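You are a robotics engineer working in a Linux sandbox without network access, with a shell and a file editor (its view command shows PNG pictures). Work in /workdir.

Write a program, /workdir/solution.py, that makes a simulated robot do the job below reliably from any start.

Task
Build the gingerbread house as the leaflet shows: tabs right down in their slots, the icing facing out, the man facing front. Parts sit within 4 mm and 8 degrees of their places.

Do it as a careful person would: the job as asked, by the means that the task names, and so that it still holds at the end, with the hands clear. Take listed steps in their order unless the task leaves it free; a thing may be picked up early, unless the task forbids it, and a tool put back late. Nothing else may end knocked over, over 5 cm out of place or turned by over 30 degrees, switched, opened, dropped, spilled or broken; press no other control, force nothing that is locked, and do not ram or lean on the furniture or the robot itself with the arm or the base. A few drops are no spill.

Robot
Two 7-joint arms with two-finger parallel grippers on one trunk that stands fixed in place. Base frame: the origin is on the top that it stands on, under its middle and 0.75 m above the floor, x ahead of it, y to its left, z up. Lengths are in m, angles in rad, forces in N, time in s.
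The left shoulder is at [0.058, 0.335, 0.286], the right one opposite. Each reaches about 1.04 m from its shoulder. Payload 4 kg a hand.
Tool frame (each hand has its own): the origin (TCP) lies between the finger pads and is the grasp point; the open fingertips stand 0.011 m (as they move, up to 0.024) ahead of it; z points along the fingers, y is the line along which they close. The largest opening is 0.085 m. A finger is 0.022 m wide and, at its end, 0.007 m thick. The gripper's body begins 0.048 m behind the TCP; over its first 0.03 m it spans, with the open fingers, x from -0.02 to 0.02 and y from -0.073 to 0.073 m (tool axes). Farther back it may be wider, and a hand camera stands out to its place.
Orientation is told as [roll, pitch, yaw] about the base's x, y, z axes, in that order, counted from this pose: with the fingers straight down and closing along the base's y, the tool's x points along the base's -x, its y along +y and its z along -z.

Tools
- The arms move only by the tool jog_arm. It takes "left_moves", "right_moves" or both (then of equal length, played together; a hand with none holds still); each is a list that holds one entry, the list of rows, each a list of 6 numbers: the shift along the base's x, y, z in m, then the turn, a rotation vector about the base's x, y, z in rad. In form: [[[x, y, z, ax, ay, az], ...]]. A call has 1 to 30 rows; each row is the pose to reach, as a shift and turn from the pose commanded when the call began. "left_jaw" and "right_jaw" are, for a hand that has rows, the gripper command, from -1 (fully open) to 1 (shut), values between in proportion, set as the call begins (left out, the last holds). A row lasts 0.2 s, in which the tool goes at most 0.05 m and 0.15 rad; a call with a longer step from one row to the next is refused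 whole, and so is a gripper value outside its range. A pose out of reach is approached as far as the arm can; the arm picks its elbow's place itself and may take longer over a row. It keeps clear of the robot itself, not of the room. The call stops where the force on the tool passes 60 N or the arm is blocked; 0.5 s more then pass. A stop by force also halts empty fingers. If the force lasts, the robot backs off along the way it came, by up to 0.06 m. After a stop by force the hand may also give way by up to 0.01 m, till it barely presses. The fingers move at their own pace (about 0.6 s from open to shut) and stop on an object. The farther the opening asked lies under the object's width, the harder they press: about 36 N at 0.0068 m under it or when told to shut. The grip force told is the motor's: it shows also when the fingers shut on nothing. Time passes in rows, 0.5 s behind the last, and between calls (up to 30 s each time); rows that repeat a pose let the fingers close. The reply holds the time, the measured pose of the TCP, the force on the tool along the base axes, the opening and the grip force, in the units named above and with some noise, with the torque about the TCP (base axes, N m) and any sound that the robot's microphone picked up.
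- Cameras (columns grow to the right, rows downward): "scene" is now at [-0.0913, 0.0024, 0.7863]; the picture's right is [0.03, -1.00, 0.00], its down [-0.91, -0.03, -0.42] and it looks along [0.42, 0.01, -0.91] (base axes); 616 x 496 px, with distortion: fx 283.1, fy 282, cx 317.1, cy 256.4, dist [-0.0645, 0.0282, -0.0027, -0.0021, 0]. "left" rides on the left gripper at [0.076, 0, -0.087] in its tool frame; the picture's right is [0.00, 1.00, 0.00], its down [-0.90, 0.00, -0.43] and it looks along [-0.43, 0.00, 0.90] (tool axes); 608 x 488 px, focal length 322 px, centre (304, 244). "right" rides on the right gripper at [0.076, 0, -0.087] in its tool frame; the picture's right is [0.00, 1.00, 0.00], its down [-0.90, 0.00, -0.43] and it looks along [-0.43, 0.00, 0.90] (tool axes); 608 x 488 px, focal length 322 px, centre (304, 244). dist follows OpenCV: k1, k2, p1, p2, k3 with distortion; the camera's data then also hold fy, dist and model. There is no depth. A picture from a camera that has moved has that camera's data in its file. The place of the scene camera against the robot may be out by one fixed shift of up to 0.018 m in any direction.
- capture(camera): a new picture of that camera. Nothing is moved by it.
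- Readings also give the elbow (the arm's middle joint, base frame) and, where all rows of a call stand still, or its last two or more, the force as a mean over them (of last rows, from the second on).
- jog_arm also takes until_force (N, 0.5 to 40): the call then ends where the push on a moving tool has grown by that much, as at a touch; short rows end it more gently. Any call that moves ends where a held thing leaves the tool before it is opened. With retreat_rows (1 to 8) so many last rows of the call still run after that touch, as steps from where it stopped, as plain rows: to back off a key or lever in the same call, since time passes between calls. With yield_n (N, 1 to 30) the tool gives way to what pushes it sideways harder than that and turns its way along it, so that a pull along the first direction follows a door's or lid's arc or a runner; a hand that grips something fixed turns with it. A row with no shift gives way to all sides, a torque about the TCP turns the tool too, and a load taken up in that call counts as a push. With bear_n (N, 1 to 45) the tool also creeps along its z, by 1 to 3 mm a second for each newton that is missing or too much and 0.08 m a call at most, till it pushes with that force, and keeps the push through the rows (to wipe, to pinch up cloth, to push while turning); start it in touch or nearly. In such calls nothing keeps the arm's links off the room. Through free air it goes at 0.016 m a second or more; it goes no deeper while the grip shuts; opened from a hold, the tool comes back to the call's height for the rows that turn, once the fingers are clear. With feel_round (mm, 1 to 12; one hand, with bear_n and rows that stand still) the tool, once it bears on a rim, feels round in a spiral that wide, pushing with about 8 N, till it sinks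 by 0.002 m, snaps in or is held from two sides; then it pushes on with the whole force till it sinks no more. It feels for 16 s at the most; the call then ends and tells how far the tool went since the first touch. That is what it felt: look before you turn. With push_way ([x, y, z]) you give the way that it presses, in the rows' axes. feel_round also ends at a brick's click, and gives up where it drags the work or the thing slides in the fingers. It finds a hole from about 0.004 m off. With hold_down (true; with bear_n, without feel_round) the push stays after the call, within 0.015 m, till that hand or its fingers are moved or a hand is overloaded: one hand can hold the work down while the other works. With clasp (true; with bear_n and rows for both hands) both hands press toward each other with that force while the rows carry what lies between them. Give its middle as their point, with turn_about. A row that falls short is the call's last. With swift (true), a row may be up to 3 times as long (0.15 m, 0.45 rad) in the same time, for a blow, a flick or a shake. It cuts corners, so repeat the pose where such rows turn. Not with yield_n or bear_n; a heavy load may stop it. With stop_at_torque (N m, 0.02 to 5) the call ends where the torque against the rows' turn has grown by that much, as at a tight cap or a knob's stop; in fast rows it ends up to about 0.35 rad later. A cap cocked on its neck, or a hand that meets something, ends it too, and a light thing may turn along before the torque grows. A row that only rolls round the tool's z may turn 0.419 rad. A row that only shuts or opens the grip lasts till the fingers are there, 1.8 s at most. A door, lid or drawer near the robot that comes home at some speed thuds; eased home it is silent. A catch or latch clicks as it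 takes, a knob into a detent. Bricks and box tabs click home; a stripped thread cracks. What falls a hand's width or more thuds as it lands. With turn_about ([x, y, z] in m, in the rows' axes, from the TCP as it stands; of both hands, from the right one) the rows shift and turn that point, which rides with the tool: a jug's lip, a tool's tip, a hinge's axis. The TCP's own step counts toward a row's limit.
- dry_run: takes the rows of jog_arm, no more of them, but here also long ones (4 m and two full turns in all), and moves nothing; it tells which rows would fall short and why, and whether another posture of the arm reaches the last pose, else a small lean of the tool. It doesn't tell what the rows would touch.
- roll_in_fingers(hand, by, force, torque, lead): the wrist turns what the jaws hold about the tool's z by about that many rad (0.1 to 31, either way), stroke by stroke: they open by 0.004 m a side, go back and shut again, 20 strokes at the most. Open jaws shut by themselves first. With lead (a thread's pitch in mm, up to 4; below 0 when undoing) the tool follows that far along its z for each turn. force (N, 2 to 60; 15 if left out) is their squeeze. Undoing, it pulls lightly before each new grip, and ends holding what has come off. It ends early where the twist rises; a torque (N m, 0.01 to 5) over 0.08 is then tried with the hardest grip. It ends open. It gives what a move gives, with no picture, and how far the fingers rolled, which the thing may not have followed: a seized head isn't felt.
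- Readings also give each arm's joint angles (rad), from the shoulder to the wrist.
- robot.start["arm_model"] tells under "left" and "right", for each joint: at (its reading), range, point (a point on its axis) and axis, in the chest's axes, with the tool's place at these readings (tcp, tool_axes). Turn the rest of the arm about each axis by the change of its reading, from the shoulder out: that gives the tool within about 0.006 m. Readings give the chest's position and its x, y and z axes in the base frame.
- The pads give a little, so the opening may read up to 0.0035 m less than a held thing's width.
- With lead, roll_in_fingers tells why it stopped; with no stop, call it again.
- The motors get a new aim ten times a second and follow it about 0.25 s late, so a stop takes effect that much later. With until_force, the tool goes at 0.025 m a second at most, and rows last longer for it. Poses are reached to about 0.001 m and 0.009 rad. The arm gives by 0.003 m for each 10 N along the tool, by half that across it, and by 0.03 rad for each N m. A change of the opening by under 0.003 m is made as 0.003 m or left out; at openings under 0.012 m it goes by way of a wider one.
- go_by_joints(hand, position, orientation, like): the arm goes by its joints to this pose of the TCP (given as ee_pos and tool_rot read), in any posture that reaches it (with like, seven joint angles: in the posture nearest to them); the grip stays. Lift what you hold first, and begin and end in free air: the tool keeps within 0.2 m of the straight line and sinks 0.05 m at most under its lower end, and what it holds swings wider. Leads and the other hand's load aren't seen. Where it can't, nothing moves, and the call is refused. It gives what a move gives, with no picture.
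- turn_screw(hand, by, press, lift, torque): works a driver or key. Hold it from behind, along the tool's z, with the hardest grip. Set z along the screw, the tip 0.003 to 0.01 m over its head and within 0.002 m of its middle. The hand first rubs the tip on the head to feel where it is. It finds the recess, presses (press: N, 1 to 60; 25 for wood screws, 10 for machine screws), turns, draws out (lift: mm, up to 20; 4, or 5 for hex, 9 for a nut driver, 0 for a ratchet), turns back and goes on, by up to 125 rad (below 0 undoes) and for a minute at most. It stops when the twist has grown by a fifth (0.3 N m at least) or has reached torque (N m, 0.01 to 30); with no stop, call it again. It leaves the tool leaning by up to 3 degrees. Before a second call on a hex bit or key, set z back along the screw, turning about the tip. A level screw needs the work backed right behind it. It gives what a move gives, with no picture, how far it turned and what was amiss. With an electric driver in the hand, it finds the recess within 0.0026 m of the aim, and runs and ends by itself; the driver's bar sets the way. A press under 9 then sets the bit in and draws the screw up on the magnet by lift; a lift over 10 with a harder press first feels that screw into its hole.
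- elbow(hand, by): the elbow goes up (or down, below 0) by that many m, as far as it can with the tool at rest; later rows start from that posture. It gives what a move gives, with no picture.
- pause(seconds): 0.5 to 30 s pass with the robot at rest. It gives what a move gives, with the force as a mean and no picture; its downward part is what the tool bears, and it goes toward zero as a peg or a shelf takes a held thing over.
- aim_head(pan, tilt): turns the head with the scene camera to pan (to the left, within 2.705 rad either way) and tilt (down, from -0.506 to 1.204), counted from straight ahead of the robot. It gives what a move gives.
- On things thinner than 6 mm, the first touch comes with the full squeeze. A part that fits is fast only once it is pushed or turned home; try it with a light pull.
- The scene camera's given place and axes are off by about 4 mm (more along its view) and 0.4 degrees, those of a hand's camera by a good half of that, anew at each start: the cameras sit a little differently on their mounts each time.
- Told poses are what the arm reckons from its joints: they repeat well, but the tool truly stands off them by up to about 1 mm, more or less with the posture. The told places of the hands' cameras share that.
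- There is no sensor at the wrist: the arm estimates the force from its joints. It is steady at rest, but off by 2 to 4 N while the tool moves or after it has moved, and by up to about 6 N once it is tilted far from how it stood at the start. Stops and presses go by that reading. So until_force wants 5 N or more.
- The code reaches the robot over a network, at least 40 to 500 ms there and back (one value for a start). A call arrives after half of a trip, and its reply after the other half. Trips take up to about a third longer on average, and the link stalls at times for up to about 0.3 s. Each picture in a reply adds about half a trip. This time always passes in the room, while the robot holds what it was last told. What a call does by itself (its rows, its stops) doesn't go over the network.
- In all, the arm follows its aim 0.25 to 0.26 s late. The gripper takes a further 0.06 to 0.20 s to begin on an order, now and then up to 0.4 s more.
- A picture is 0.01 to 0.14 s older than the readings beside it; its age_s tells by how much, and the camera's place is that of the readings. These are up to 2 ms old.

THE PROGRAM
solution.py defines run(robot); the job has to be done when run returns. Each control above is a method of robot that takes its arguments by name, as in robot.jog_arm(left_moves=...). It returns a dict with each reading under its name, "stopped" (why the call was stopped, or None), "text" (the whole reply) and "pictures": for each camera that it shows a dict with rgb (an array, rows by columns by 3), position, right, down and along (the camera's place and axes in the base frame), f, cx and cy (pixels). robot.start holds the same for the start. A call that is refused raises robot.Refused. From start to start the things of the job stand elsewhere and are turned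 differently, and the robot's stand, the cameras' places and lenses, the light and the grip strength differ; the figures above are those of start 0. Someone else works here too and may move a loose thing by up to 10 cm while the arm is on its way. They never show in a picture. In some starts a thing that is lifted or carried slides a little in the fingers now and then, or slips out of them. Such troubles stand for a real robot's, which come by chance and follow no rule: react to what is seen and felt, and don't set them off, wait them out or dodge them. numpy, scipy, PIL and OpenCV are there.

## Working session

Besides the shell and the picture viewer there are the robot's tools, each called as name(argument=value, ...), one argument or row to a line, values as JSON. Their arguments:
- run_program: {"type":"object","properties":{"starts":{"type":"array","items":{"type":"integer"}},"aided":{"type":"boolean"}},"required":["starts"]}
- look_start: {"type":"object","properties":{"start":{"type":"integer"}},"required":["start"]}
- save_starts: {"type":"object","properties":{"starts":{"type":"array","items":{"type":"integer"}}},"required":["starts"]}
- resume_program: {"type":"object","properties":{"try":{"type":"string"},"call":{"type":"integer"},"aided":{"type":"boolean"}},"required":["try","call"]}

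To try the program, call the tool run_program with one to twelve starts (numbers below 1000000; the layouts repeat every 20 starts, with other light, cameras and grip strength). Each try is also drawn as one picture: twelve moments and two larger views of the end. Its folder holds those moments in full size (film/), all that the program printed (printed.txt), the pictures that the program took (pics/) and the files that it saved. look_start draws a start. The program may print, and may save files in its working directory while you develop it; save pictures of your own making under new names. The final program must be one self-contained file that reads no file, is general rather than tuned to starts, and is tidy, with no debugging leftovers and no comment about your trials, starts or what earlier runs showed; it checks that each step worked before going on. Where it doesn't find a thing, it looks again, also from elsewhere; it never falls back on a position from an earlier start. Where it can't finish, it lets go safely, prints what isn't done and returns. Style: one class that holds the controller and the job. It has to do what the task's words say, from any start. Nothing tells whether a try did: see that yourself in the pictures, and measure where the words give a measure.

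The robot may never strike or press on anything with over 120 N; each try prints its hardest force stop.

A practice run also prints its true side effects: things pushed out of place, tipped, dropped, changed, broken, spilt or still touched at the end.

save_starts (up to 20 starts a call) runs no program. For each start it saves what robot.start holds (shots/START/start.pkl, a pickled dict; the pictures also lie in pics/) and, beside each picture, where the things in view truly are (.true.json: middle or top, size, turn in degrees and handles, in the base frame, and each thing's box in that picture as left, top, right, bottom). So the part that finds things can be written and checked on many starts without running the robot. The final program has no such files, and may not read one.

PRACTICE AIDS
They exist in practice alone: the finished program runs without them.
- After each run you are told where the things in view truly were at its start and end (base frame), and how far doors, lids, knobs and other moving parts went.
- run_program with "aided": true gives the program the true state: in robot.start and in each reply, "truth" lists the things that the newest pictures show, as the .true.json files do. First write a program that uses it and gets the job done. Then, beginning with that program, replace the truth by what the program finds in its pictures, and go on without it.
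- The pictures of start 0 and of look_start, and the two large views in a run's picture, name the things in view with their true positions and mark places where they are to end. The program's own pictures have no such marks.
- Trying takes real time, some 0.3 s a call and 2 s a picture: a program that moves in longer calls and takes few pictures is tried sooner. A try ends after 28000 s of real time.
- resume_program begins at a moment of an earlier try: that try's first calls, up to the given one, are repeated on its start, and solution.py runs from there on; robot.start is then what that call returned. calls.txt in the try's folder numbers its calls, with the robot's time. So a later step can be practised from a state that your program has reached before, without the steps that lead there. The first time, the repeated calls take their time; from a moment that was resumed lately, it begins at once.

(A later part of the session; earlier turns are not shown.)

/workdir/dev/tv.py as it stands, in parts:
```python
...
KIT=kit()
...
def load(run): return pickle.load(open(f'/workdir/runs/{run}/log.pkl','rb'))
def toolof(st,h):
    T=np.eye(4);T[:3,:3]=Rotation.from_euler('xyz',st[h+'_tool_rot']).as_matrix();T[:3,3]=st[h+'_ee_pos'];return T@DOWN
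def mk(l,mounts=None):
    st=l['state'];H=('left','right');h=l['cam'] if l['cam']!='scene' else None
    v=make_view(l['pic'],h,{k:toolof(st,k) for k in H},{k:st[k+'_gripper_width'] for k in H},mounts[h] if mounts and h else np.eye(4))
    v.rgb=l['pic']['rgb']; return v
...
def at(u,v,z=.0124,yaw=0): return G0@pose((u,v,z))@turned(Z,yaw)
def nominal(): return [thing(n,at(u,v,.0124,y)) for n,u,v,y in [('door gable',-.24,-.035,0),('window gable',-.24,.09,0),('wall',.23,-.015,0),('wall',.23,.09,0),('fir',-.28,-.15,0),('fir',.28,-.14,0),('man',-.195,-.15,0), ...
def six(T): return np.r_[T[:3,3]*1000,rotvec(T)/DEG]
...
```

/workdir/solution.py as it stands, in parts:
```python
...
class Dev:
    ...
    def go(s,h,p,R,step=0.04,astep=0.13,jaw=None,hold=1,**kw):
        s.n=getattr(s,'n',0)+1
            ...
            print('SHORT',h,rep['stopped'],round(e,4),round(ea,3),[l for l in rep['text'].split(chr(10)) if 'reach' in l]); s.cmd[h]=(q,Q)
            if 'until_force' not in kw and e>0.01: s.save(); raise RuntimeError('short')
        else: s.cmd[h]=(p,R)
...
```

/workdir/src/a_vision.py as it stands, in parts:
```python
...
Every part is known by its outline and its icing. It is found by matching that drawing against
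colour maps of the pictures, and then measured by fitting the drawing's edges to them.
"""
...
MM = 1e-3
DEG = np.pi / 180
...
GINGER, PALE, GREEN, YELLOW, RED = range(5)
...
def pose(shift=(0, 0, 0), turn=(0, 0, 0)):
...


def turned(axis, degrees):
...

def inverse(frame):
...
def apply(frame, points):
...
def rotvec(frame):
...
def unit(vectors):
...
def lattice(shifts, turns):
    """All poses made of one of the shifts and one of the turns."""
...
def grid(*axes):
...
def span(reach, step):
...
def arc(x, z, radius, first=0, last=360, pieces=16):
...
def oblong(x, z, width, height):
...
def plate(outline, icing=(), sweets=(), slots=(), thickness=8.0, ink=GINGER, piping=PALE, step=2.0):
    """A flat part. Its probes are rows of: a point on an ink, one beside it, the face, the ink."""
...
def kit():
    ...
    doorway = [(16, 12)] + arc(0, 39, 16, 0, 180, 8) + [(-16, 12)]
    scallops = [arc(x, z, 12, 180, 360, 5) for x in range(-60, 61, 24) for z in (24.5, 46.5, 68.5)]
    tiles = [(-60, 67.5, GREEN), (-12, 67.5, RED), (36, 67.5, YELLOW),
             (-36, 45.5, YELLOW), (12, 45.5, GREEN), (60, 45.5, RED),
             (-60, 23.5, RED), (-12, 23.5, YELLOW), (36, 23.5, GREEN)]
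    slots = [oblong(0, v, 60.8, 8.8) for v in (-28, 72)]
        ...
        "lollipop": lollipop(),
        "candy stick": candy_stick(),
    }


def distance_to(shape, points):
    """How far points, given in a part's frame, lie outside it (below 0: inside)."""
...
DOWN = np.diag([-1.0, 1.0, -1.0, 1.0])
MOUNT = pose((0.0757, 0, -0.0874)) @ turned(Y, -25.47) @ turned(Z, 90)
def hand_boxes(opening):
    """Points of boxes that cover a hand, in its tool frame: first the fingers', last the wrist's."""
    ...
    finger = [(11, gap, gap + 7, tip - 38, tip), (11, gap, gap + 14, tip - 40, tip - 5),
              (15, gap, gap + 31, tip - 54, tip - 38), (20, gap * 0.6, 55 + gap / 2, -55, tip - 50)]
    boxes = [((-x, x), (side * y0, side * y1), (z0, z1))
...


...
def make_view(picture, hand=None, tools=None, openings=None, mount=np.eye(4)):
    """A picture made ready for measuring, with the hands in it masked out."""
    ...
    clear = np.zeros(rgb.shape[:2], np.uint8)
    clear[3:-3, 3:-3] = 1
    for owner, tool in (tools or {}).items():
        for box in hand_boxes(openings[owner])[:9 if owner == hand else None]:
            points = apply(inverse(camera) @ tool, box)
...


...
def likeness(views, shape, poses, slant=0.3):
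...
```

View /workdir/m0.png

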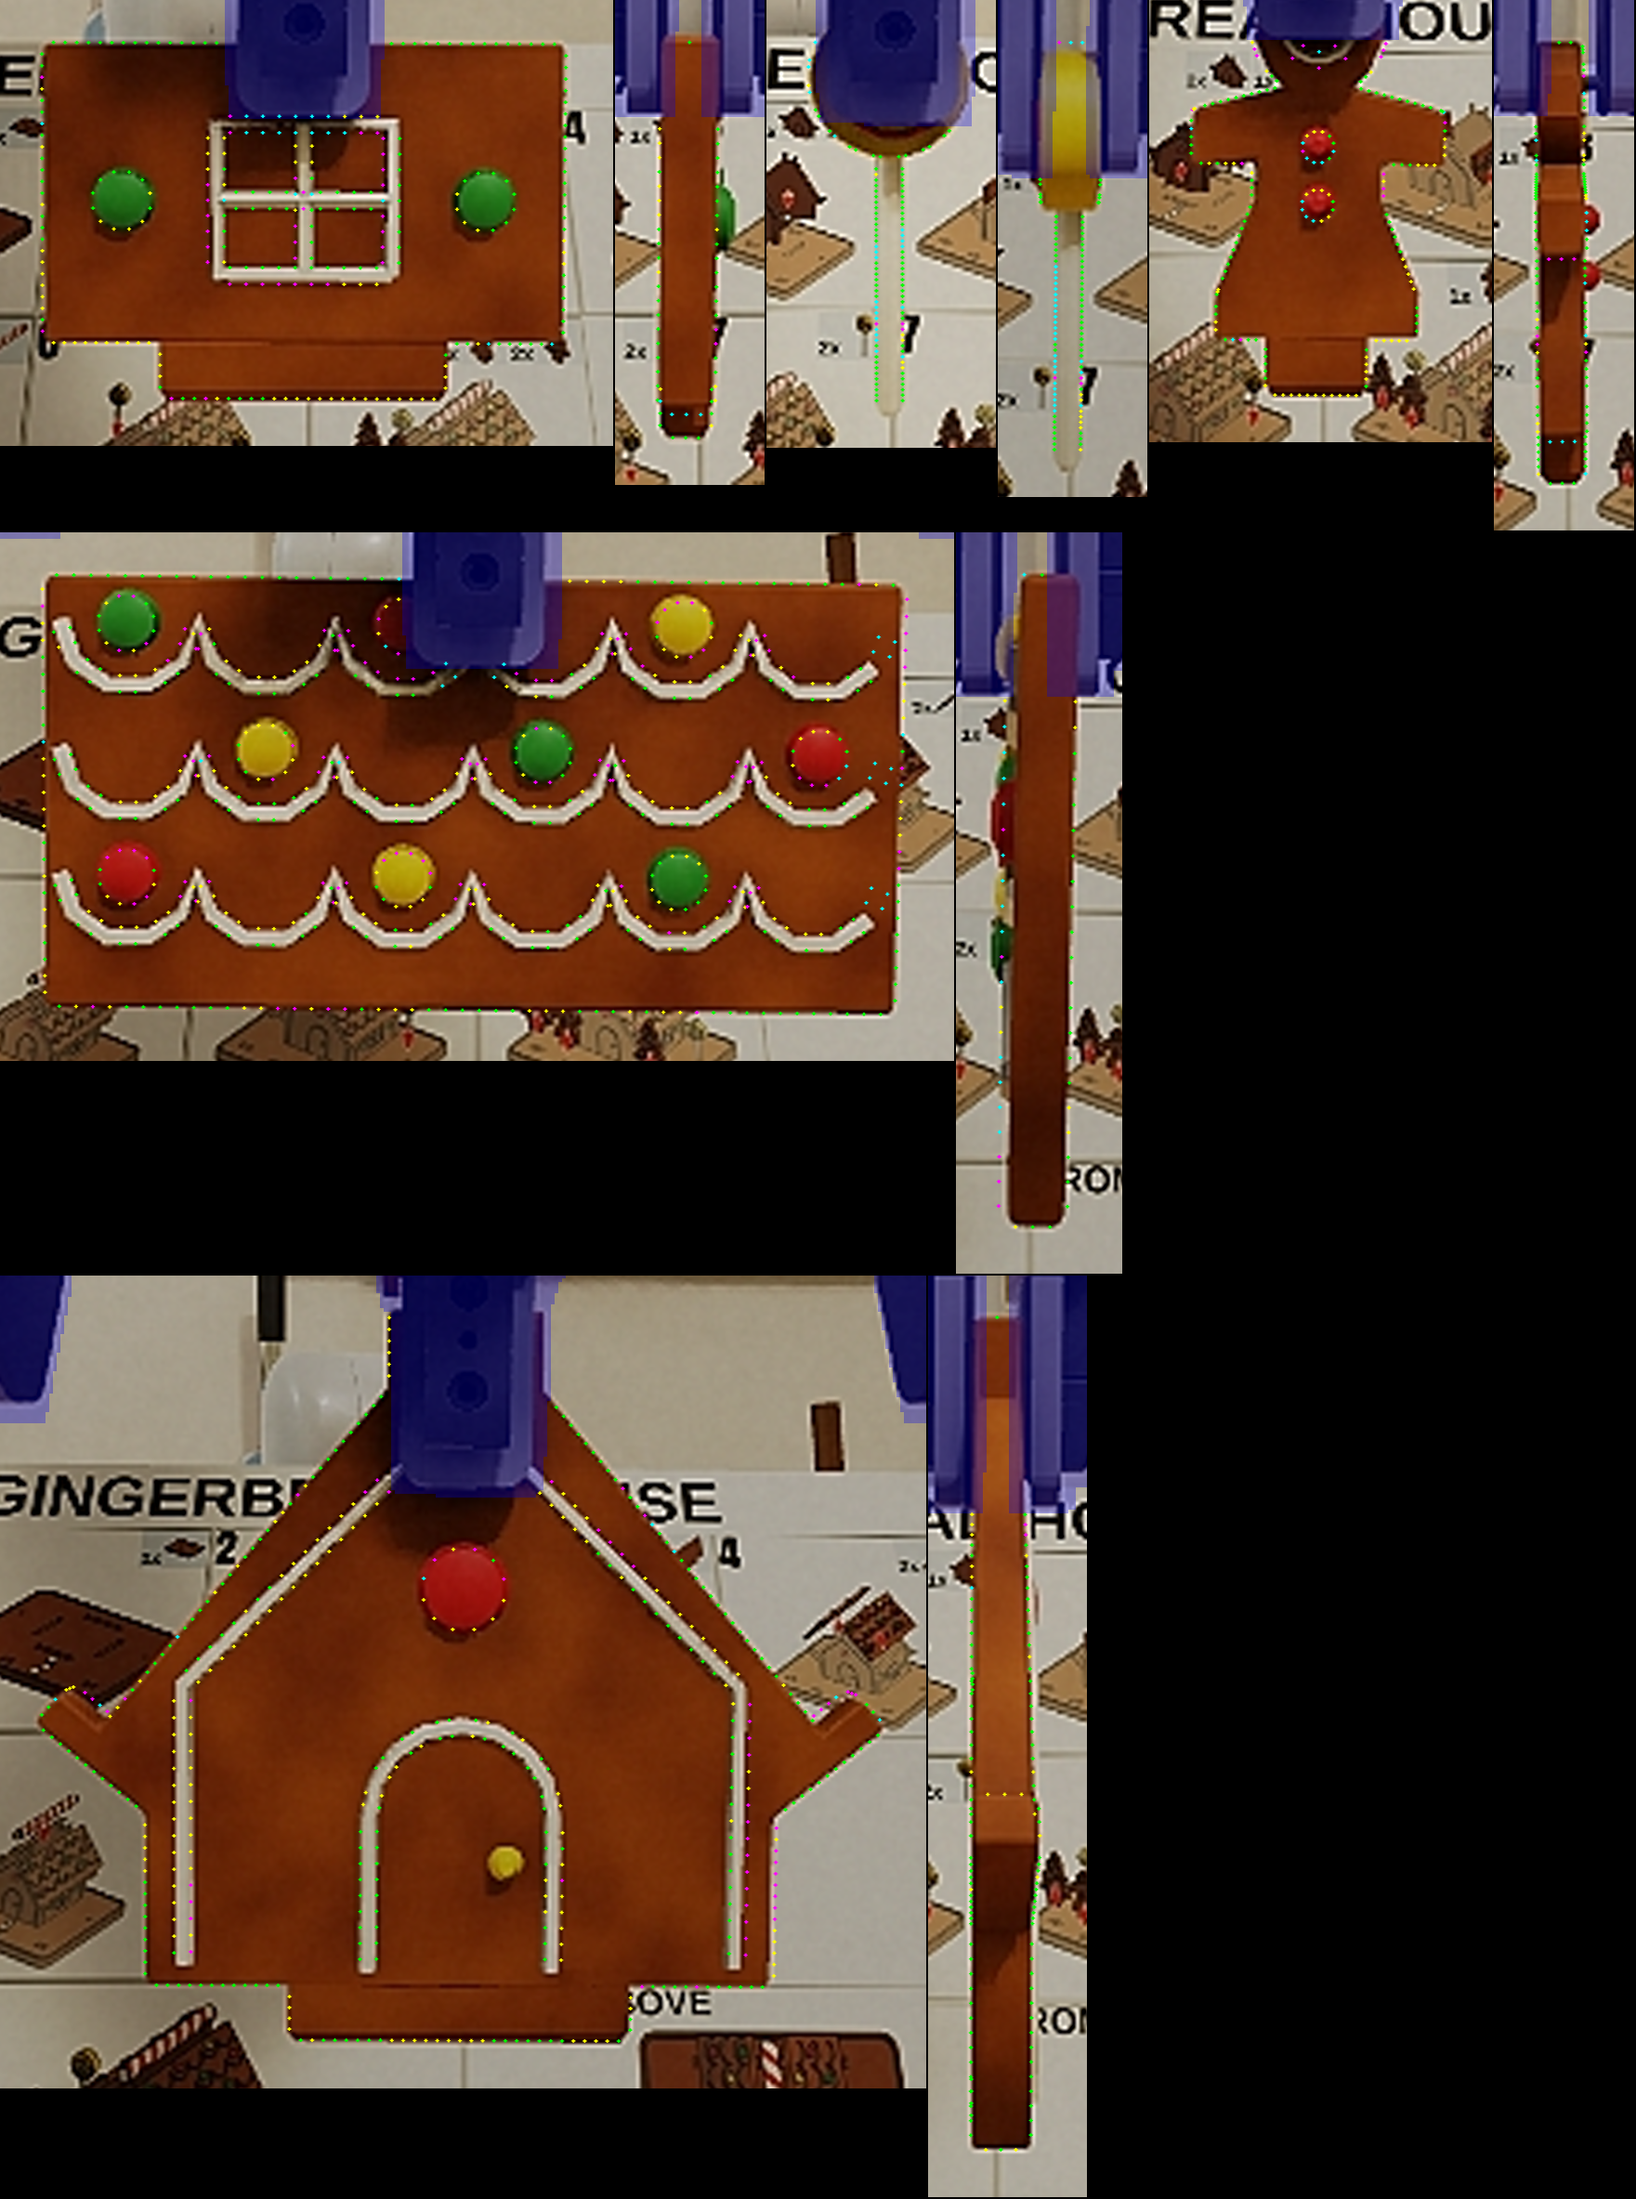

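View /workdir/m1.png

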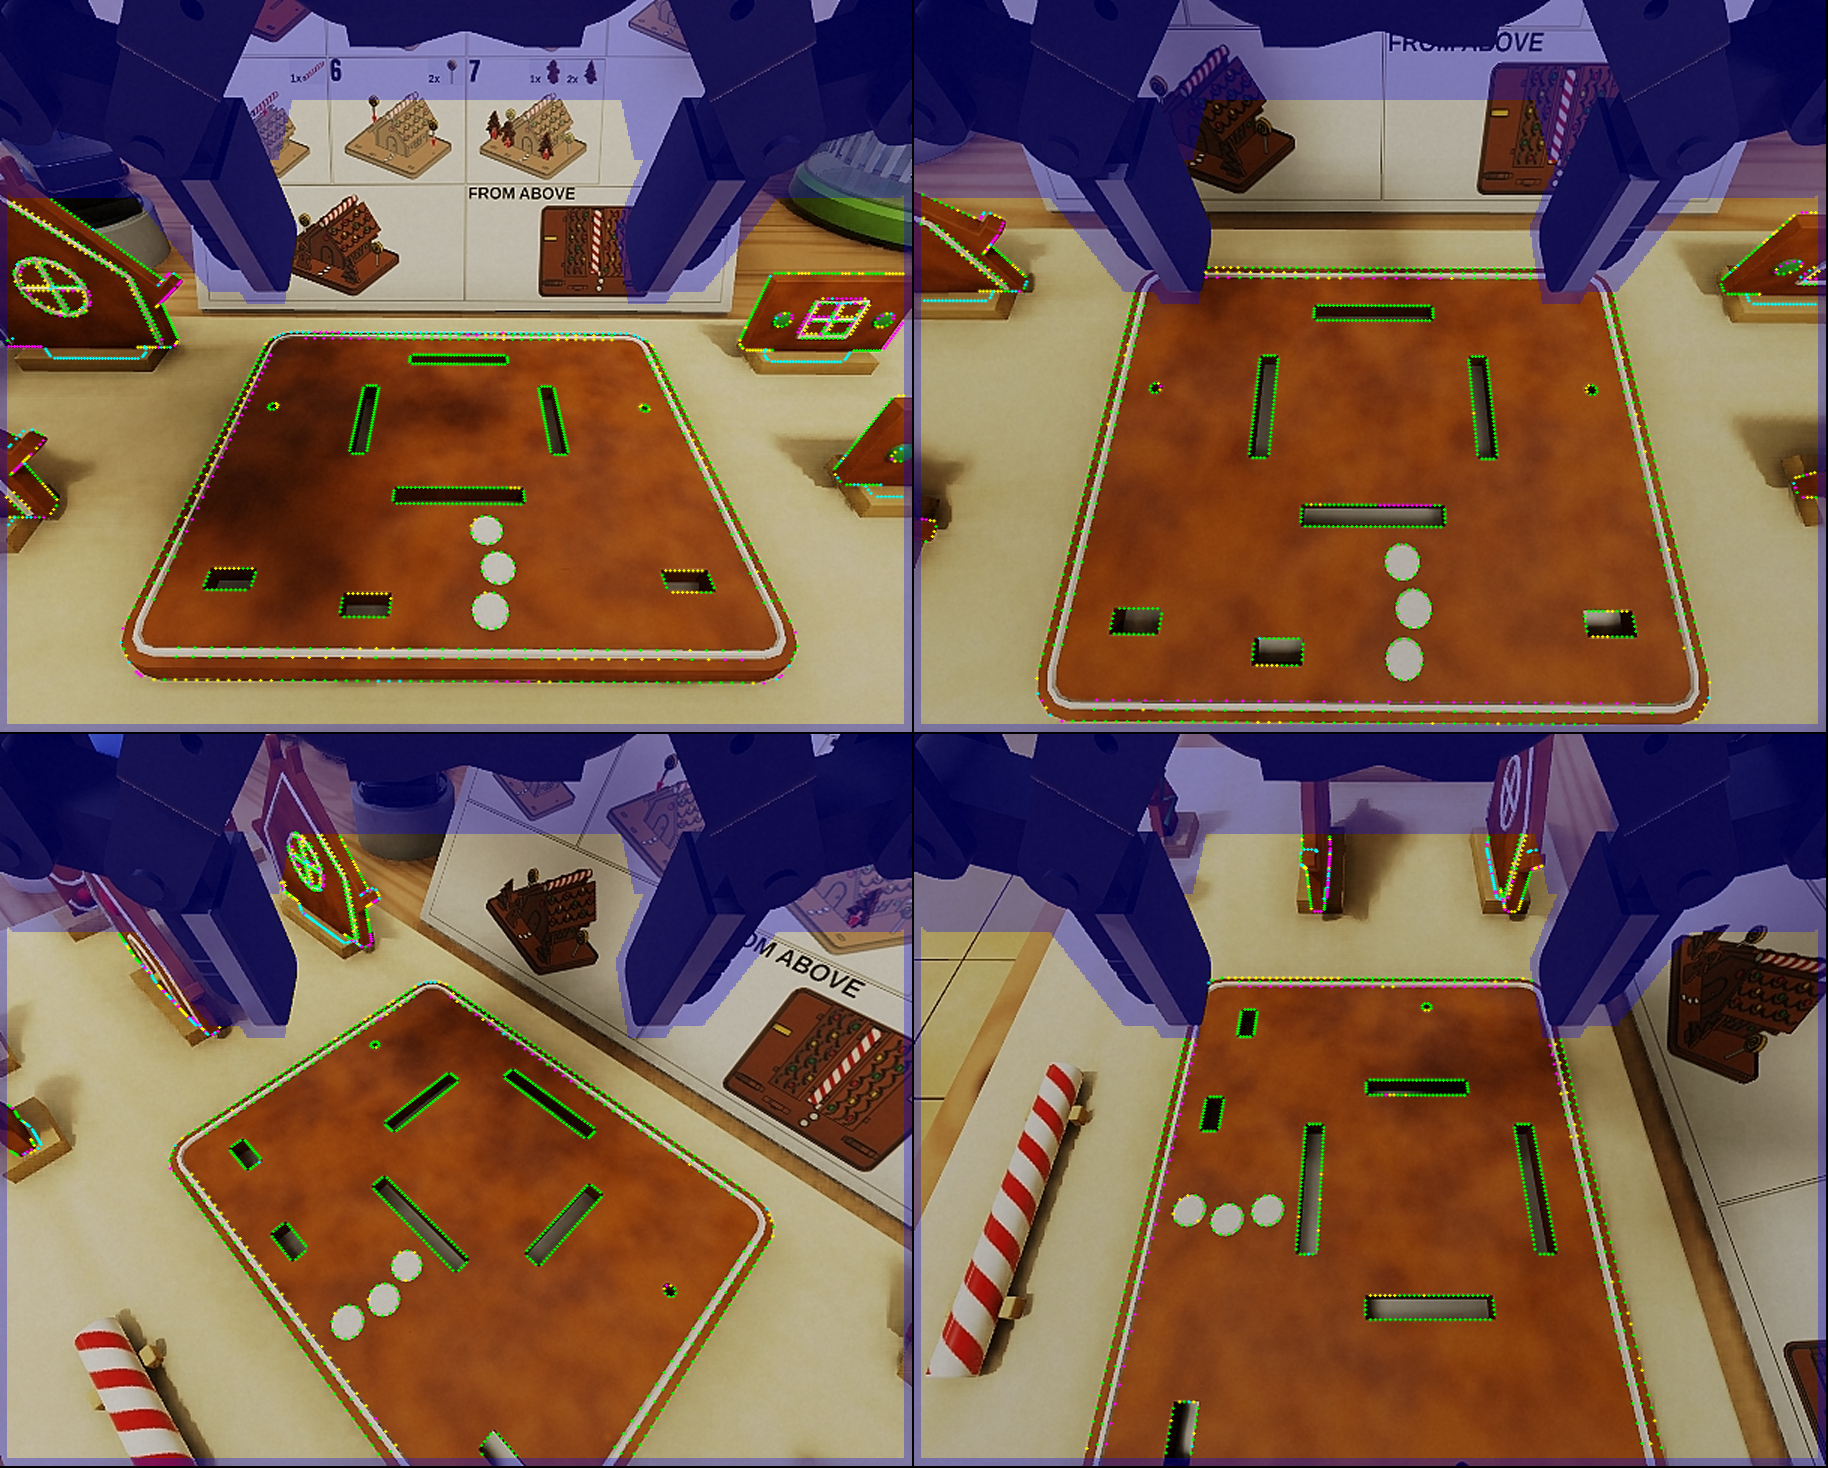

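```bash
cd /workdir; python3 - <<'EOF'
s=open('src/a_vision.py').read()
s=s.replace("    clear[3:-3, 3:-3] = 1\n","    clear[3:-32 if hand else -3, 3:-3] = 1\n")
s=s.replace("[:9 if owner == hand else None]","[:8 if owner == hand else None]")
s=s.replace("(20, gap * 0.6, 55 + gap / 2, -55, tip - 50)]","(20, gap * 0.8, 55 + gap / 2, -55, tip - 54)]")
s=s.replace("scallops = [arc(x, z, 12, 180, 360, 5) for x in range(-60, 61, 24) for z in (24.5, 46.5, 68.5)]",
"scallops = [arc(x, z, 12, 180, 360, 5)[:5 if x == 60 else 6]\n                for x in range(-60, 61, 24) for z in (24.5, 46.5, 68.5)]")
s=s.replace("tiles = [(-60, 67.5, GREEN), (-12, 67.5, RED), (36, 67.5, YELLOW),\n             (-36, 45.5, YELLOW), (12, 45.5, GREEN), (60, 45.5, RED),\n             (-60, 23.5, RED), (-12, 23.5, YELLOW), (36, 23.5, GREEN)]",
"tiles = [(-60, 68, GREEN), (-12, 68, RED), (36, 68, YELLOW),\n             (-36, 46, YELLOW), (12, 46, GREEN), (60, 46, RED),\n             (-60, 24, RED), (-12, 24, YELLOW), (36, 24, GREEN)]")
open('src/a_vision.py','w').write(s)
EOF
cat > src/b_job.py <<'EOF'


# ---------------------------------------------------------------- the arms

HANDS = ("left", "right")
SHOULDERS = {"left": np.array([0.058, 0.335, 0.286]), "right": np.array([0.058, -0.335, 0.286])}
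WRIST = np.array([0, 0, -0.31])
PINCH = pose((0, 0, 0.0175))
FULL_OPENING = 0.085


def posture(hand, tool):
    """A tool pose as its lean from straight down, its heading, its wrist's twist and its reach."""
    axis = np.cross(-Z, tool[:3, 2])
    lean = unit(axis) * np.arctan2(np.linalg.norm(axis), -tool[2, 2])
    ahead = -(pose(turn=-lean) @ tool)[:3, 0]
    arm = apply(tool, WRIST) - SHOULDERS[hand]
    bearing = np.arctan2(arm[1], arm[0])
    twist = (np.arctan2(ahead[1], ahead[0]) - bearing) % (2 * np.pi) - np.pi
    return Record(lean=lean, heading=bearing + twist + np.pi, twist=twist, reach=np.linalg.norm(arm))


def route(hand, *stops, pace=0.045):
    """One tool pose a row through the stops, turning the way that keeps the wrist in its range."""
    rows = []
    for start, end in zip(stops, stops[1:]):
        a, b = posture(hand, start), posture(hand, end)
        angle = np.linalg.norm(b.lean - a.lean + (b.heading - a.heading) * Z)
        count = int(max(np.linalg.norm(end[:3, 3] - start[:3, 3]) / pace, angle / 0.125)) + 1
        for k in np.arange(1, count + 1) / count:
            rows.append(pose(start[:3, 3] * (1 - k) + end[:3, 3] * k, a.lean * (1 - k) + b.lean * k)
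                        @ pose(turn=(a.heading * (1 - k) + b.heading * k) * Z) @ DOWN)
    return rows


def raised(frame, height):
    return pose(height * Z) @ frame


def drawn_back(tool, length):
    return tool @ pose(-length * Z)


def aimed(eye, target, roll=0):
    """The tool pose whose camera stands at the eye and looks at the target, fingers uppermost."""
    along = unit(target - eye)
    down = unit(Z - along * along[2])
    camera = pose(eye)
    camera[:3, :3] = np.array([np.cross(down, along), down, along]).T
    return camera @ turned(Z, roll) @ inverse(MOUNT)


# ---------------------------------------------------------------- the leaflet
# Places are in mm from the middle of the ground's top: x to the right, y to the back, z up.

TAB = 9.6
BOARD = -12.4 * MM
LYING = turned(X, -90)
EAVE = (61.7, 54.7 - TAB)


def place(x, y, z=-TAB, yaw=0):
    return pose(np.array([x, y, z]) * MM) @ turned(Z, yaw)


def roof_place(side):
    return place(side * EAVE[0], 22, EAVE[1], side * 90) @ turned(X, -40) @ pose(-4 * MM * Y)


STEPS = [
    ("window gable", place(0, 72, yaw=180)), ("door gable", place(0, -28)),
    ("wall", place(-51, 22, yaw=-90)), ("wall", place(51, 22, yaw=90)),
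    ("roof", roof_place(1)), ("roof", roof_place(-1)),
    ("candy stick", place(0, 22, 115 - TAB, 90)),
    ("lollipop", place(103.5, 30, -12)), ("lollipop", place(-103.5, 30, -12)),
    ("man", place(-36, -78)), ("fir", place(-92, -68)), ("fir", place(92, -68)),
]

# Where the pads pinch a part, its thickness there, and the width of its holder (mm).
HANDLING = {
    "door gable": ((0, 0, 104), 8, 84), "window gable": ((0, 0, 104), 8, 84),
    "roof": ((8, 0, 70), 8, 174), "wall": ((0, 0, 52), 8, 74),
    "fir": ((0, 0, 63), 8, 42), "man": ((0, -1.4, 64), 11, 42),
    "lollipop": ((0, 0, 59), 10, 26), "candy stick": ((0, 0, 10), 16, 0),
}
REVERSIBLE = ("lollipop", "candy stick")
STANDING = np.array([4 * MM, 4 * MM, 1 * MM, 1 * DEG, 1 * DEG, 3 * DEG])
SLIDING = np.array([3 * MM, 0.4 * MM, 3 * MM, 0.4 * DEG, 3 * DEG, 0.4 * DEG])


class HouseBuilder:
    """Drives the two arms and works through the leaflet."""

    def __init__(self, robot):
        self.robot, self.kit = robot, kit()
        self.tool, self.opening, self.squeeze = {}, {}, 0.0
        self.mounts = {hand: np.eye(4) for hand in HANDS}
        self.ground, self.site, self.held = None, None, None
        self.parts, self.holders = [], []
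        self.read(robot.start)

    # ------------------------------------------------------------ moving

    def read(self, reply):
        for hand in HANDS:
            turn = Rotation.from_euler("xyz", reply[hand + "_tool_rot"]).as_rotvec()
            self.tool[hand] = pose(reply[hand + "_ee_pos"], turn) @ DOWN
            self.opening[hand] = reply[hand + "_gripper_width"]
        self.squeeze = reply["left_grasp_force"]
        if self.held:
            self.held.pose = self.tool["left"] @ self.held.seat
        return reply

    def move(self, left=(), right=(), opening=None, touch=None):
        """Plays tool poses, one a row. Returns whether the hands got to the last ones."""
        paths = {hand: list(path) for hand, path in zip(HANDS, (left, right)) if len(path)}
        count = max(map(len, paths.values())) + 1
        for first in range(0, count, 30):
            order, ends = {}, {}
            for hand, path in paths.items():
                some = (path + [path[-1]] * count)[first:min(first + 30, count)]
                order[hand + "_moves"], ends[hand] = [self.rows(hand, some)], some[-1]
            if opening is not None:
                order["left_jaw"] = float(1 - 2 * opening / FULL_OPENING)
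            if touch:
                order["until_force"] = touch
            reply = self.read(self.robot.jog_arm(**order))
            misses = [inverse(self.tool[hand]) @ end for hand, end in ends.items()]
            if reply["stopped"] or any(np.linalg.norm(miss[:3, 3]) > 4 * MM
                                       or np.linalg.norm(rotvec(miss)) > 2 * DEG for miss in misses):
                return False
        return True

    def rows(self, hand, path):
        rows, last = [], np.zeros(3)
        for target in path:
            turn = rotvec(target @ inverse(self.tool[hand]))
            other_way = turn - unit(turn) * 2 * np.pi
            last = min(turn, other_way, key=lambda t: np.linalg.norm(t - last))
            rows.append(np.r_[target[:3, 3] - self.tool[hand][:3, 3], last].tolist())
        return rows

    def way(self, hand, *stops, pace=0.045):
        return route(hand, self.tool[hand], *stops, pace=pace)

    def travel(self, left=(), right=(), opening=None):
        """A move through free air, which has to arrive."""
        if not self.move(left, right, opening):
            raise RuntimeError("a move through free air did not arrive")

    def settle(self, target, point):
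        """Trims the left tool's pose till a point that rides with it is where the target puts it."""
        for _ in range(3):
            miss = apply(target, point) - apply(self.tool["left"], point)
            if np.linalg.norm(miss) < 0.3 * MM:
                break
            self.move(self.way("left", target))

    def swing(self, hand, target, like):
        angles = Rotation.from_matrix((target @ DOWN)[:3, :3]).as_euler("xyz")
        self.read(self.robot.go_by_joints(hand=hand, position=target[:3, 3].tolist(),
                                          orientation=angles.tolist(), like=like))

    def at(self, x, y, z):
        return apply(self.site, (x, y, z))

    def upright(self, x, y, z, heading):
        """The tool straight down at a point of the site, its camera looking along a heading."""
        return self.site @ pose((x, y, z)) @ turned(Z, heading) @ DOWN

    def watcher_to(self, target):
        """The right hand's way to where its camera watches a point from the front."""
        x, y, z = apply(inverse(self.site), target)
        eye = self.at(np.clip(x, -0.1, 0.02), min(y - 0.28, -0.22), 0.22)
        return self.way("right", aimed(eye, self.at(x, y, z * 0.6 + 0.04), roll=8))

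    def watcher_away(self):
        return self.way("right", self.upright(-0.12, -0.42, 0.24, 100))

    def over(self, start, end, radius):
        """The height of the tallest thing near the straight way between two points."""
        line = np.linspace(start[:2], end[:2], 30)
        top = self.site[2, 3]
        for thing in self.things():
            if thing is not self.held:
                low, high = thing.shape.low, thing.shape.high
                points = apply(thing.pose, grid(np.linspace(low[0], high[0], 5), (0,), (low[2], high[2])))
                if np.linalg.norm(points[:, None, :2] - line, axis=-1).min() < radius:
                    top = max(top, points[:, 2].max())
        return top

    def across(self, target):
        """The left hand's way up, over whatever stands between, and down to a pose."""
        tool = self.tool["left"]
        hanging = 0.025
        if self.held:
            shape = self.held.shape
            corners = grid(*zip(shape.low, shape.high))
            hanging = max((end[2, 3] - apply(end @ self.held.seat, corners)[:, 2].min())
                          for end in (tool, target))
        height = self.over(tool[:3, 3], target[:3, 3], 0.1) + hanging + 0.02
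        up, down = (raised(end, max(height - end[2, 3], 0)) for end in (tool, target))
        return self.way("left", up, down, target)

    # ------------------------------------------------------------ seeing

    def things(self):
        known = [self.ground] + self.holders + self.parts
        return [thing for thing in known if thing and thing.pose is not None]

    def look(self, camera):
        picture = self.robot.capture(camera=camera)["pictures"][camera]
        hand = camera if camera in HANDS else None
        return make_view(picture, hand, self.tool, self.opening, self.mounts.get(hand))

    def find_ground(self):
        """Finds the ground with the head's camera, then closely with the left hand's."""
        shape = self.kit["ground"]
        self.travel(*(self.way(hand, raised(self.tool[hand], max(0.3 - self.tool[hand][2, 3], 0)))
                      for hand in HANDS))
        anywhere = lattice(grid(np.arange(0.1, 0.9, 0.012), span(0.6, 0.012), (0.018,)),
                           [turned(Z, yaw) @ LYING for yaw in range(0, 180, 9)])
        for pan, tilt in ((0, 1.1), (0.5, 1.0), (-0.5, 1.0), (0, 0.9)):
            self.read(self.robot.aim_head(pan=pan, tilt=tilt))
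            views = [self.look("scene")]
            poses = promising(views, shape, anywhere, 0.7)
            if len(poses) == 0:
                continue
            guess = poses[likeness(views, shape, poses).argmax()]
            x, y, _ = guess[:3, 3] - SHOULDERS["left"]
            bearing = float(np.arctan2(y, x))
            self.swing("left", pose(guess[:3, 3] + 0.24 * Z, (bearing + np.pi) * Z) @ DOWN,
                       [-bearing, 0.3, 0, 1.5, 0, 1.3, 0])
            views = [self.look("left")]
            for reach, yaws in ((0.04, np.ravel(span(9, 3) + [[0], [90], [180], [270]])), (0.005, span(2, 0.5))):
                poses = lattice(guess[:3, 3] + grid(span(reach, reach / 10), span(reach, reach / 10), (0,)),
                                [turned(Z, yaw) @ pose(turn=rotvec(guess)) for yaw in yaws])
                guess = poses[likeness(views, shape, poses).argmax()]
            found = []
            for flip in (0, 180):
                ground = Record(name="ground", shape=shape, pose=guess @ turned(Y, flip))
                fit(views, [ground], [(ground, ground.pose, np.array([5, 2, 5, 5, 30, 5]) * 1e-3)], reach=8)
                found.append(ground)
            self.ground = max(found, key=lambda ground: ground.match)
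            if self.ground.match > 0.5:
                self.site = self.ground.pose @ inverse(LYING) @ pose(6 * MM * Z)
                return views
        raise RuntimeError("the ground was not found")

    def survey(self, views):
        """Looks at the board from all sides, and sets both hand cameras right on the ground."""
        self.swing("right", self.watcher_away()[-1], [0, 0.5, 0, 1.2, 0, 1.4, -1.0])
        tour = [((0.10, -0.01, 0.2, 10), (0.0, -0.38, 0.25), (0.2, -0.02, 0.06)),
                ((0.0, 0.04, 0.24, 90), (0.0, -0.3, 0.22), (0.0, 0.0, 0.05)),
                ((-0.10, 0.02, 0.22, 170), (-0.08, -0.4, 0.25), (-0.2, -0.03, 0.07))]
        for left, eye, target in tour:
            self.travel(self.way("left", self.upright(*left)),
                        self.way("right", aimed(self.at(*eye), self.at(*target), roll=8)))
            views += [self.look(hand) for hand in HANDS]
        spread = np.array([3 * MM, 2 * MM, 3 * MM, 1e-3, 0.02, 1e-3])
        fit(views, [self.ground], [(self.ground, self.ground.pose, spread)], mounts=self.mounts, reach=9)
        self.site = self.ground.pose @ inverse(LYING) @ pose(6 * MM * Z)
        return views

    def search(self, views, name):
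        """Where a part of this kind stands on the board (or the stick lies), if it shows."""
        shape = self.kit[name]
        lying = name == "candy stick"
        spots = grid(span(0.5, 0.004), np.arange(-0.26, 0.17, 0.004), (BOARD + 0.4 * MM,))
        if lying:
            spots = promising(views, Record(ink=RED, probes=shape.probes[20:50], middle=shape.middle),
                              self.site @ lattice(spots, [np.eye(4)]), 0.15)
            spots = apply(inverse(self.site), spots[:, :3, 3])
        poses = self.site @ lattice(spots, [turned(Z, yaw) for yaw in (range(0, 180, 6) if lying else (0, 90))])
        for other in self.parts:
            if other.pose is not None:
                poses = poses[distance_to(other.shape, apply(inverse(other.pose), poses[:, :3] @ np.r_[shape.middle, 1])) > 0.012]
        poses = promising(views, shape, poses, 0.5 if lying else 0.6)
        if name not in REVERSIBLE:
            poses = np.concatenate([poses, poses @ turned(Z, 180)])
        if len(poses) == 0:
            return None
        scores = likeness(views, shape, poses, slant=0 if lying else 0.3)
        part = Record(name=name, shape=shape, pose=poses[scores.argmax()], score=scores.max(), done=False)
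        fit(views, self.things() + [part], [(part, part.pose, STANDING)], wobble=(1e-5, 1e-5), reach=4)
        return part

    def find_parts(self, views):
        for name, goal in STEPS:
            part = Record(name=name, shape=self.kit[name], pose=self.site @ goal, done=True, goal=goal)
            if likeness(views, part.shape, part.pose[None], slant=0.0)[0] > 0.25:
                self.parts.append(part)
        for name in HANDLING:
            for _ in range([n for n, _ in STEPS].count(name) - [p.name for p in self.parts].count(name)):
                part = self.search(views, name)
                if part is None:
                    continue
                self.parts.append(part)
                width = HANDLING[name][2]
                if width:
                    height = 16 if name == "lollipop" else 10
                    block = plate(oblong(0, height / 2, width, height), thickness=24)
                    self.holders.append(Record(name="holder", shape=block, pose=part.pose))

    # ------------------------------------------------------------ planning a grip

    def clearance(self, tool, opening, but):
        """The least gap between the left hand and the board or any thing but one."""
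        points = apply(tool, np.vstack(hand_boxes(opening)))
        gap = points[:, 2].min() - self.site[2, 3] - BOARD + 4 * MM
        for thing in self.things():
            if thing is not but and np.linalg.norm(thing.pose[:3, 3] - tool[:3, 3]) < 0.35:
                gap = min(gap, distance_to(thing.shape, apply(inverse(thing.pose), points)).min())
        return gap

    def plan(self, part, goal):
        """The grip (the tool in the part's frame) and goal that are clear and easy at both ends."""
        pinch, thickness = np.array(HANDLING[part.name][0]) * MM, HANDLING[part.name][1] * MM
        stick = part.name == "candy stick"
        leans = (0,) if part.name == "roof" else (0, -12, 12, -24, 24, -36, 36)
        options = []
        for side, lean, shift, roll, flip in product(
                (0, 180), (0,) if stick else leans, span(0.036, 0.012) if stick else (0,),
                span(30, 15) if stick else (0,), (0, 180) if part.name in REVERSIBLE else (0,)):
            grip = pose(pinch + shift * X) @ turned(Y, lean) @ turned(Z, side) @ DOWN @ inverse(PINCH)
            rolled = pose(part.shape.middle) @ turned(X, roll) @ pose(-part.shape.middle)
            start, end = part.pose @ rolled, goal @ turned(Z, flip)
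            cost = abs(lean) / 30 + abs(roll) / 20 + abs(shift) / 0.02
            for tool in (start @ grip, raised(start @ grip, 0.07), end @ grip):
                arm = posture("left", tool)
                cost += 100 * max(arm.reach - 0.69, 0) + 1000 * max(arm.reach - 0.72, 0)
                cost += 0.1 * abs(arm.twist) + 20 * max(abs(arm.twist) - 2.6, 0)
            options.append((cost, grip, rolled, end))
        best = None
        for cost, grip, rolled, end in sorted(options, key=lambda option: option[0]):
            if best and cost > best[0]:
                break
            gaps = (self.clearance(part.pose @ rolled @ grip, thickness + 0.014, part),
                    self.clearance(end @ grip, thickness + 0.006, part))
            cost += sum(0.15 * max(12 - gap / MM, 0) + max(3 - gap / MM, 0) * 2 for gap in gaps)
            if best is None or cost < best[0]:
                best = cost, grip, rolled, end, gaps
        return best[1:]

    # ------------------------------------------------------------ taking a part

    def take(self, part, goal):
        grip, rolled, goal, gaps = self.plan(part, goal)
        thickness = HANDLING[part.name][1] * MM
        above = drawn_back(part.pose @ rolled @ grip, 0.055)
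        away = self.watcher_away()
        self.travel([self.tool["left"]] * (len(away) // 2) + self.across(above), away, thickness + 0.014)
        fit([self.look("left")], self.things(), [(part, part.pose, STANDING * (0.5, 1, 0.5, 0.5, 0.5, 0.5))], wobble=(1e-5, 1e-5))
        target = part.pose @ rolled @ grip
        self.travel(self.way("left", drawn_back(target, 0.028), pace=0.02))
        if not self.move(self.way("left", target, pace=0.005), touch=8):
            raise RuntimeError("touched")
        for extra in (1.0, 1.33, 1.67):
            self.move([self.tool["left"]], opening=thickness - extra * MM)
            if self.squeeze > 2.5:
                break
        part.seat = inverse(self.tool["left"]) @ part.pose @ rolled
        self.held = part
        self.held_grip = grip
        lift = self.way("left", raised(self.tool["left"], 0.02), pace=0.008)
        self.travel(lift)
        part.seat = self.between_pads(part.seat, inverse(grip))
        part.pose = self.tool["left"] @ part.seat
        return goal

    @staticmethod
    def between_pads(seat, meant):
        """A part's pose in the hand, laid flat between the pads as the grip meant it to lie."""
        slide = PINCH[:3, 3]
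        change = seat @ inverse(meant)
        shift = (apply(change, slide) - slide) * (1, 0, 1)
        return pose(slide + shift, rotvec(change) * Y) @ pose(-slide) @ meant

    def measure_held(self, face_on):
        """Measures the held part against the ground; returns its pose in the hand's told frame."""
        part = self.held
        own, watching = self.look("left"), self.look("right")
        fit([own, watching], self.things(), [], [self.ground])
        tool = own.camera @ inverse(self.mounts["left"] @ MOUNT)
        part.pose = tool @ part.seat
        if face_on:
            slides = lattice(grid(span(0.016, 0.002), (0,), span(0.016, 0.002)),
                             [turned(Y, angle) for angle in span(24, 2)])
            poses = tool @ PINCH @ slides @ inverse(PINCH) @ part.seat
            scores = likeness([watching], part.shape, poses)
            stays = likeness([watching], part.shape, part.pose[None])[0]
            if scores.max() > stays + 0.08:
                part.pose = poses[scores.argmax()]
        spread = SLIDING * (1 if face_on else (0.25, 1, 0.25, 1, 0.25, 1))
        fit([own, watching], self.things(), [(part, tool @ PINCH, spread)], [self.ground],
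            wobble=(0.3 * MM, 0.6e-3), reach=4)
        part.seat = inverse(tool) @ part.pose
        return inverse(self.tool["left"]) @ part.pose

    # ------------------------------------------------------------ setting a part

    def set_down(self, part, goal):
        sideways = abs(goal[:3, 0] @ self.site[:3, 0]) < 0.5
        x, y, z = apply(inverse(self.site), goal[:3, 3])
        final = goal
        if part.name == "roof":
            second = any(other.done and other.name == "roof" for other in self.parts)
            steep = lambda angle: goal @ pose((0, 4 * MM, 8 * MM * np.sin(angle * DEG))) @ turned(X, angle) @ pose(-4 * MM * Y)
            goal, final = steep(8 if second else 5), steep(8 if second else 0.5)
        hover = raised(goal, 0.02)
        if sideways:
            spot = (0, y, 0.14) if part.name == "candy stick" else (np.sign(x) * 0.16, y, 0.075)
            shown = [self.site @ pose(spot) @ turned(Z, yaw) @ inverse(part.seat)
                     for yaw in ((0, 180) if part.name in REVERSIBLE else (-30, 0, 30))]
            shown = min(shown, key=lambda tool: abs(posture("left", tool).twist) if part.name in REVERSIBLE or part.name == "roof" else abs(rotvec(inverse(self.site) @ tool @ part.seat)[2]))
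            left = self.across(shown)
            right = self.watcher_to(apply(shown @ part.seat, part.shape.middle))
            self.travel(left, [self.tool["right"]] * max(len(left) - len(right) + 2, 0) + right)
            seat = self.measure_held(face_on=True)
            turned_in = self.site @ pose(spot) @ pose(turn=Z * np.arctan2(*(inverse(self.site) @ goal)[1::-1, 0]))
            high = raised(goal, max(turned_in[2, 3] - goal[2, 3], 0.03))
            self.travel(self.way("left", turned_in @ inverse(seat), high @ inverse(seat)),
                        self.watcher_to(apply(goal, part.shape.middle)))
            self.settle(high @ inverse(seat), seat[:3, 3])
            if not self.move(self.way("left", hover @ inverse(seat), pace=0.005), touch=7):
                raise RuntimeError("touched on the way down")
        else:
            left = self.across(hover @ inverse(part.seat))
            right = self.watcher_to(apply(goal, part.shape.middle))
            self.travel(left, [self.tool["right"]] * max(len(left) - len(right) + 2, 0) + right)
        seat = self.measure_held(face_on=not sideways)
        entry = raised(goal, 0.015) @ inverse(seat)
        self.move(self.way("left", entry))
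        self.settle(entry, seat[:3, 3])
        self.measure_held(face_on=False)
        self.move(self.way("left", goal @ inverse(seat), final @ inverse(seat), pace=0.003), touch=7)
        self.measure_held(face_on=not sideways)
        self.held = None
        self.move([self.tool["left"]], opening=(HANDLING[part.name][1] + 5) * MM)
        self.travel(self.way("left", drawn_back(self.tool["left"], 0.025), pace=0.008)
                    + route("left", drawn_back(self.tool["left"], 0.025), drawn_back(self.tool["left"], 0.06)))

    def inspect(self, part, goal):
        x, y, _ = apply(inverse(self.site), goal[:3, 3])
        if part.name in ("wall", "roof"):
            self.travel(self.across(self.upright(np.sign(x) * 0.1, y, 0.17, 90 + np.sign(x) * 80)))
        views = [self.look(hand) for hand in HANDS]
        part.pose = goal
        middle = goal @ pose(part.shape.middle)
        fit(views, self.things(), [(part, middle, np.repeat((3 * MM, 3 * DEG), 3))], [self.ground], reach=5)
        part.done = True

    def build(self):
        self.find_parts(self.survey(self.find_ground()))
        for name, goal in STEPS:
            if any(part.done and part.goal is goal for part in self.parts):
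                continue
            spare = [part for part in self.parts if part.name == name and not part.done]
            part = min(spare, key=lambda part: self.effort(part, self.site @ goal))
            part.goal = goal
            goal = self.take(part, self.site @ goal)
            self.set_down(part, goal)
            self.inspect(part, goal)
        self.travel(self.across(self.upright(0.1, 0.05, 0.28, 90)), self.watcher_away())

    def effort(self, part, goal):
        turn = 0 if part.name in REVERSIBLE else np.linalg.norm(rotvec(inverse(part.pose) @ goal))
        return np.linalg.norm(part.pose[:3, 3] - goal[:3, 3]) + turn


def run(robot):
    HouseBuilder(robot).build()
EOF
cat > src/z_debug.py <<'EOF'


# ================= practice only =================
import pickle, time, traceback
np.set_printoptions(precision=2, suppress=True, linewidth=200)
_fit = fit
_B = None
def _six(T): return np.r_[T[:3, 3] * 1000, rotvec(T) / DEG]
def _snap(t): return dict(name=t.name, pose=t.pose.copy(), size=np.r_[t.shape.low, t.shape.high])
def fit(views, things, loose, anchors=(), **kw):
    before = [t.pose for t, _, _ in loose]; cams = [v.camera for v in views]; snap0 = [_snap(t) for t in things]
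    _fit(views, things, loose, anchors, **kw)
    _B.fits.append(dict(views=[v.index for v in views], cams0=cams, cams=[v.camera for v in views], things0=snap0, things=[_snap(t) for t in things],
        loose=[([i for i, o in enumerate(things) if o is t], f, s) for t, f, s in loose], kw={k: v for k, v in kw.items() if k != 'mounts'}, anchors=len(anchors)))
    for (t, f, s), b in zip(loose, before):
        at = _six(inverse(_B.site) @ t.pose) if _B.site is not None else _six(t.pose)
        off = _six(inverse(_B.site @ t.goal) @ t.pose) if hasattr(t, 'goal') else ''
        print('  fit', len(_B.fits) - 1, [v.index for v in views], t.name, 'm %.2f/%d' % (t.match, t.edges), 'moved', _six(inverse(b) @ t.pose), *(('off', off) if len(off) and np.abs(off[:3]).max() < 40 else ('at', at)))
    if not loose: print('  cams', len(_B.fits) - 1, *[_six(inverse(v.tool) @ v.camera @ inverse(c) @ v.tool) for v, c in zip(views, cams)])
class Spy:
    def __init__(s, robot): s.r = robot; s.n = 0; s.start = robot.start; s.Refused = robot.Refused; s.last = dict(robot.start)
    def __getattr__(s, name):
        def call(**kw):
            s.n += 1
            if s.n > 900: raise KeyboardInterrupt('too many calls')
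            rep = getattr(s.r, name)(**kw); s.rep = rep
            if name != 'capture':
                s.last = rep
                p = np.array(rep['left_ee_pos']); p = apply(inverse(_B.site), p) if _B.site is not None else p
                extra = [l for l in rep['text'].split('\n') if l and not l.startswith(('left_', 'right_', 't:', 'chest', 'head pan'))]
                n = len((kw.get('left_moves') or kw.get('right_moves') or [[]])[0])
                print(s.n, rep['t'], name[:3], n, 'U' * ('until_force' in kw), np.round(p * 1000, 1), 'F', rep['left_ft_force'], 'w', rep['left_gripper_width'], rep['left_grasp_force'], rep['stopped'] or '', *extra,
                      *(('jL', np.round(rep['left_joint angles'], 1), 'jR', np.round(rep['right_joint angles'], 1)) if n > 9 or n == 0 else ()))
            return rep
        return call
class Debug(HouseBuilder):
    def look(self, camera):
        v = super().look(camera); rep = self.robot.rep; v.index = len(self.log)
        pic = dict(rep['pictures'][camera])
        self.log.append(dict(tag=self.tag, cam=camera, pic=pic, state={k: x for k, x in self.robot.last.items() if k not in ('pictures', 'arm_model')}, truth=rep.get('truth'), mount=self.mounts.get(camera), call=self.robot.n))
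        self.truth = rep.get('truth') or getattr(self, 'truth', None)
        return v
    def search(self, views, name, *a, **k):
        t = time.time(); p = super().search(views, name, *a, **k); print('search', name, p and round(p.score, 2), round(time.time() - t, 2)); return p
    def plan(self, part, goal, *a, **k):
        out = super().plan(part, goal, *a, **k); print('plan', part.name, _six(out[0] @ DOWN), 'gaps', np.array(out[-1]) * 1000); return out
    def take(self, part, goal):
        self.tag = part.name; print('=====', part.name, 'call', self.robot.n); return super().take(part, goal)
    def inspect(self, part, goal):
        out = super().inspect(part, goal)
        for t in self.truth or []:
            if part.name in t['name'] and np.linalg.norm(np.array(t['centre']) - apply(goal, part.shape.middle)) < 0.05:
                print('  TRUTH', t['name'], (np.array(t['centre']) - apply(goal, part.shape.middle)) @ self.site[:3, :3] * 1000, t.get('yaw'), t.get('tilt'), t.get('foot_top_z'))
        return out
def run(robot):
    global _B
    _B = Debug(Spy(robot)); _B.log = []; _B.fits = []; _B.tag = ''
    #HOOK
    try:
        _B.build()
    except BaseException:
        print(traceback.format_exc())
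    pickle.dump(_B.log, open('log.pkl', 'wb')); pickle.dump(dict(fits=_B.fits, site=_B.site, mounts=_B.mounts), open('fits.pkl', 'wb'))
EOF
cat > build.py <<'EOF'
import sys
s=open('/workdir/src/a_vision.py').read()+open('/workdir/src/b_job.py').read()
open('/workdir/dev/sol.py','w').write(s)
if len(sys.argv)>1:
    d=open('/workdir/src/z_debug.py').read()
    if len(sys.argv)>2: d=d.replace('#HOOK',sys.argv[2])
    s+=d
open('/workdir/solution.py','w').write(s)
EOF
python3 build.py debug; cat > dev/t2.py <<'EOF'
import tv; from tv import *
from sol import *
import sol
class R: pass
# ground in the scene pictures
shape=KIT['ground']
anywhere = lattice(grid(np.arange(0.1, 0.9, 0.012), span(0.6, 0.012), (0.018,)),[turned(Z, yaw) @ LYING for yaw in range(0, 180, 9)])
for i in range(20):
    s=pickle.load(open(f'/workdir/shots/{i}/start.pkl','rb'))
    v=mk(dict(state=s,cam='scene',pic=s['pictures']['scene']))
    t=time.time(); P=promising([v],shape,anywhere,.7); t1=time.time(); sc=likeness([v],shape,P)
    print(i,len(P),round(t1-t,2),round(time.time()-t1,2),sc.max().round(2),six(inverse(ground().pose)@P[sc.argmax()]))
EOF
cd dev; python3 t2.py
```

```text
0 3031 0.08 0.03 0.12 [ 0.27  0.4  26.55  0.    0.    0.  ]
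1 4671 0.06 0.04 0.32 [ 0.27  0.4  -7.39  0.    0.    0.  ]
2 2599 0.06 0.02 0.1 [8.75 0.4  1.1  0.   0.   0.  ]
3 4313 0.06 0.04 0.15 [-33.67   0.4   -7.39   0.     0.     0.  ]
4 2596 0.06 0.02 0.11 [ 17.24   0.4  -41.33   0.   -90.     0.  ]
5 4361 0.06 0.03 0.17 [25.72  0.4   1.1   0.    0.    0.  ]
6 3814 0.06 0.03 0.19 [17.24  0.4  -7.39  0.    0.    0.  ]
7 2785 0.06 0.02 0.09 [68.15  0.4  -7.39  0.    9.   -0.  ]
8 3263 0.07 0.03 0.14 [ 0.27  0.4  -7.39  0.    0.    0.  ]
9 1648 0.06 0.01 0.1 [ -8.22   0.4  -15.87   0.     0.     0.  ]
10 2881 0.05 0.02 0.12 [ -8.22   0.4   18.07   0.   -90.     0.  ]
11 3035 0.05 0.02 0.09 [-16.7    0.4    9.58   0.   -90.     0.  ]
12 4177 0.05 0.03 0.19 [ 0.27  0.4  -7.39  0.    0.    0.  ]
13 5113 0.06 0.05 0.11 [  8.75   0.4  -15.87   0.    -9.     0.  ]
14 4069 0.06 0.04 0.26 [8.75 0.4  1.1  0.   0.   0.  ]
15 3272 0.05 0.02 0.16 [ 59.67   0.4  -15.87   0.     0.     0.  ]
16 3723 0.06 0.03 0.16 [25.72  0.4   1.1   0.    0.    0.  ]
17 3357 0.05 0.02 0.23 [8.75 0.4  1.1  0.   0.   0.  ]
18 3606 0.05 0.03 0.13 [ 25.72   0.4   18.07   0.   -90.     0.  ]
19 4313 0.07 0.03 0.16 [17.24  0.4  -7.39  0.    0.    0.  ]
```

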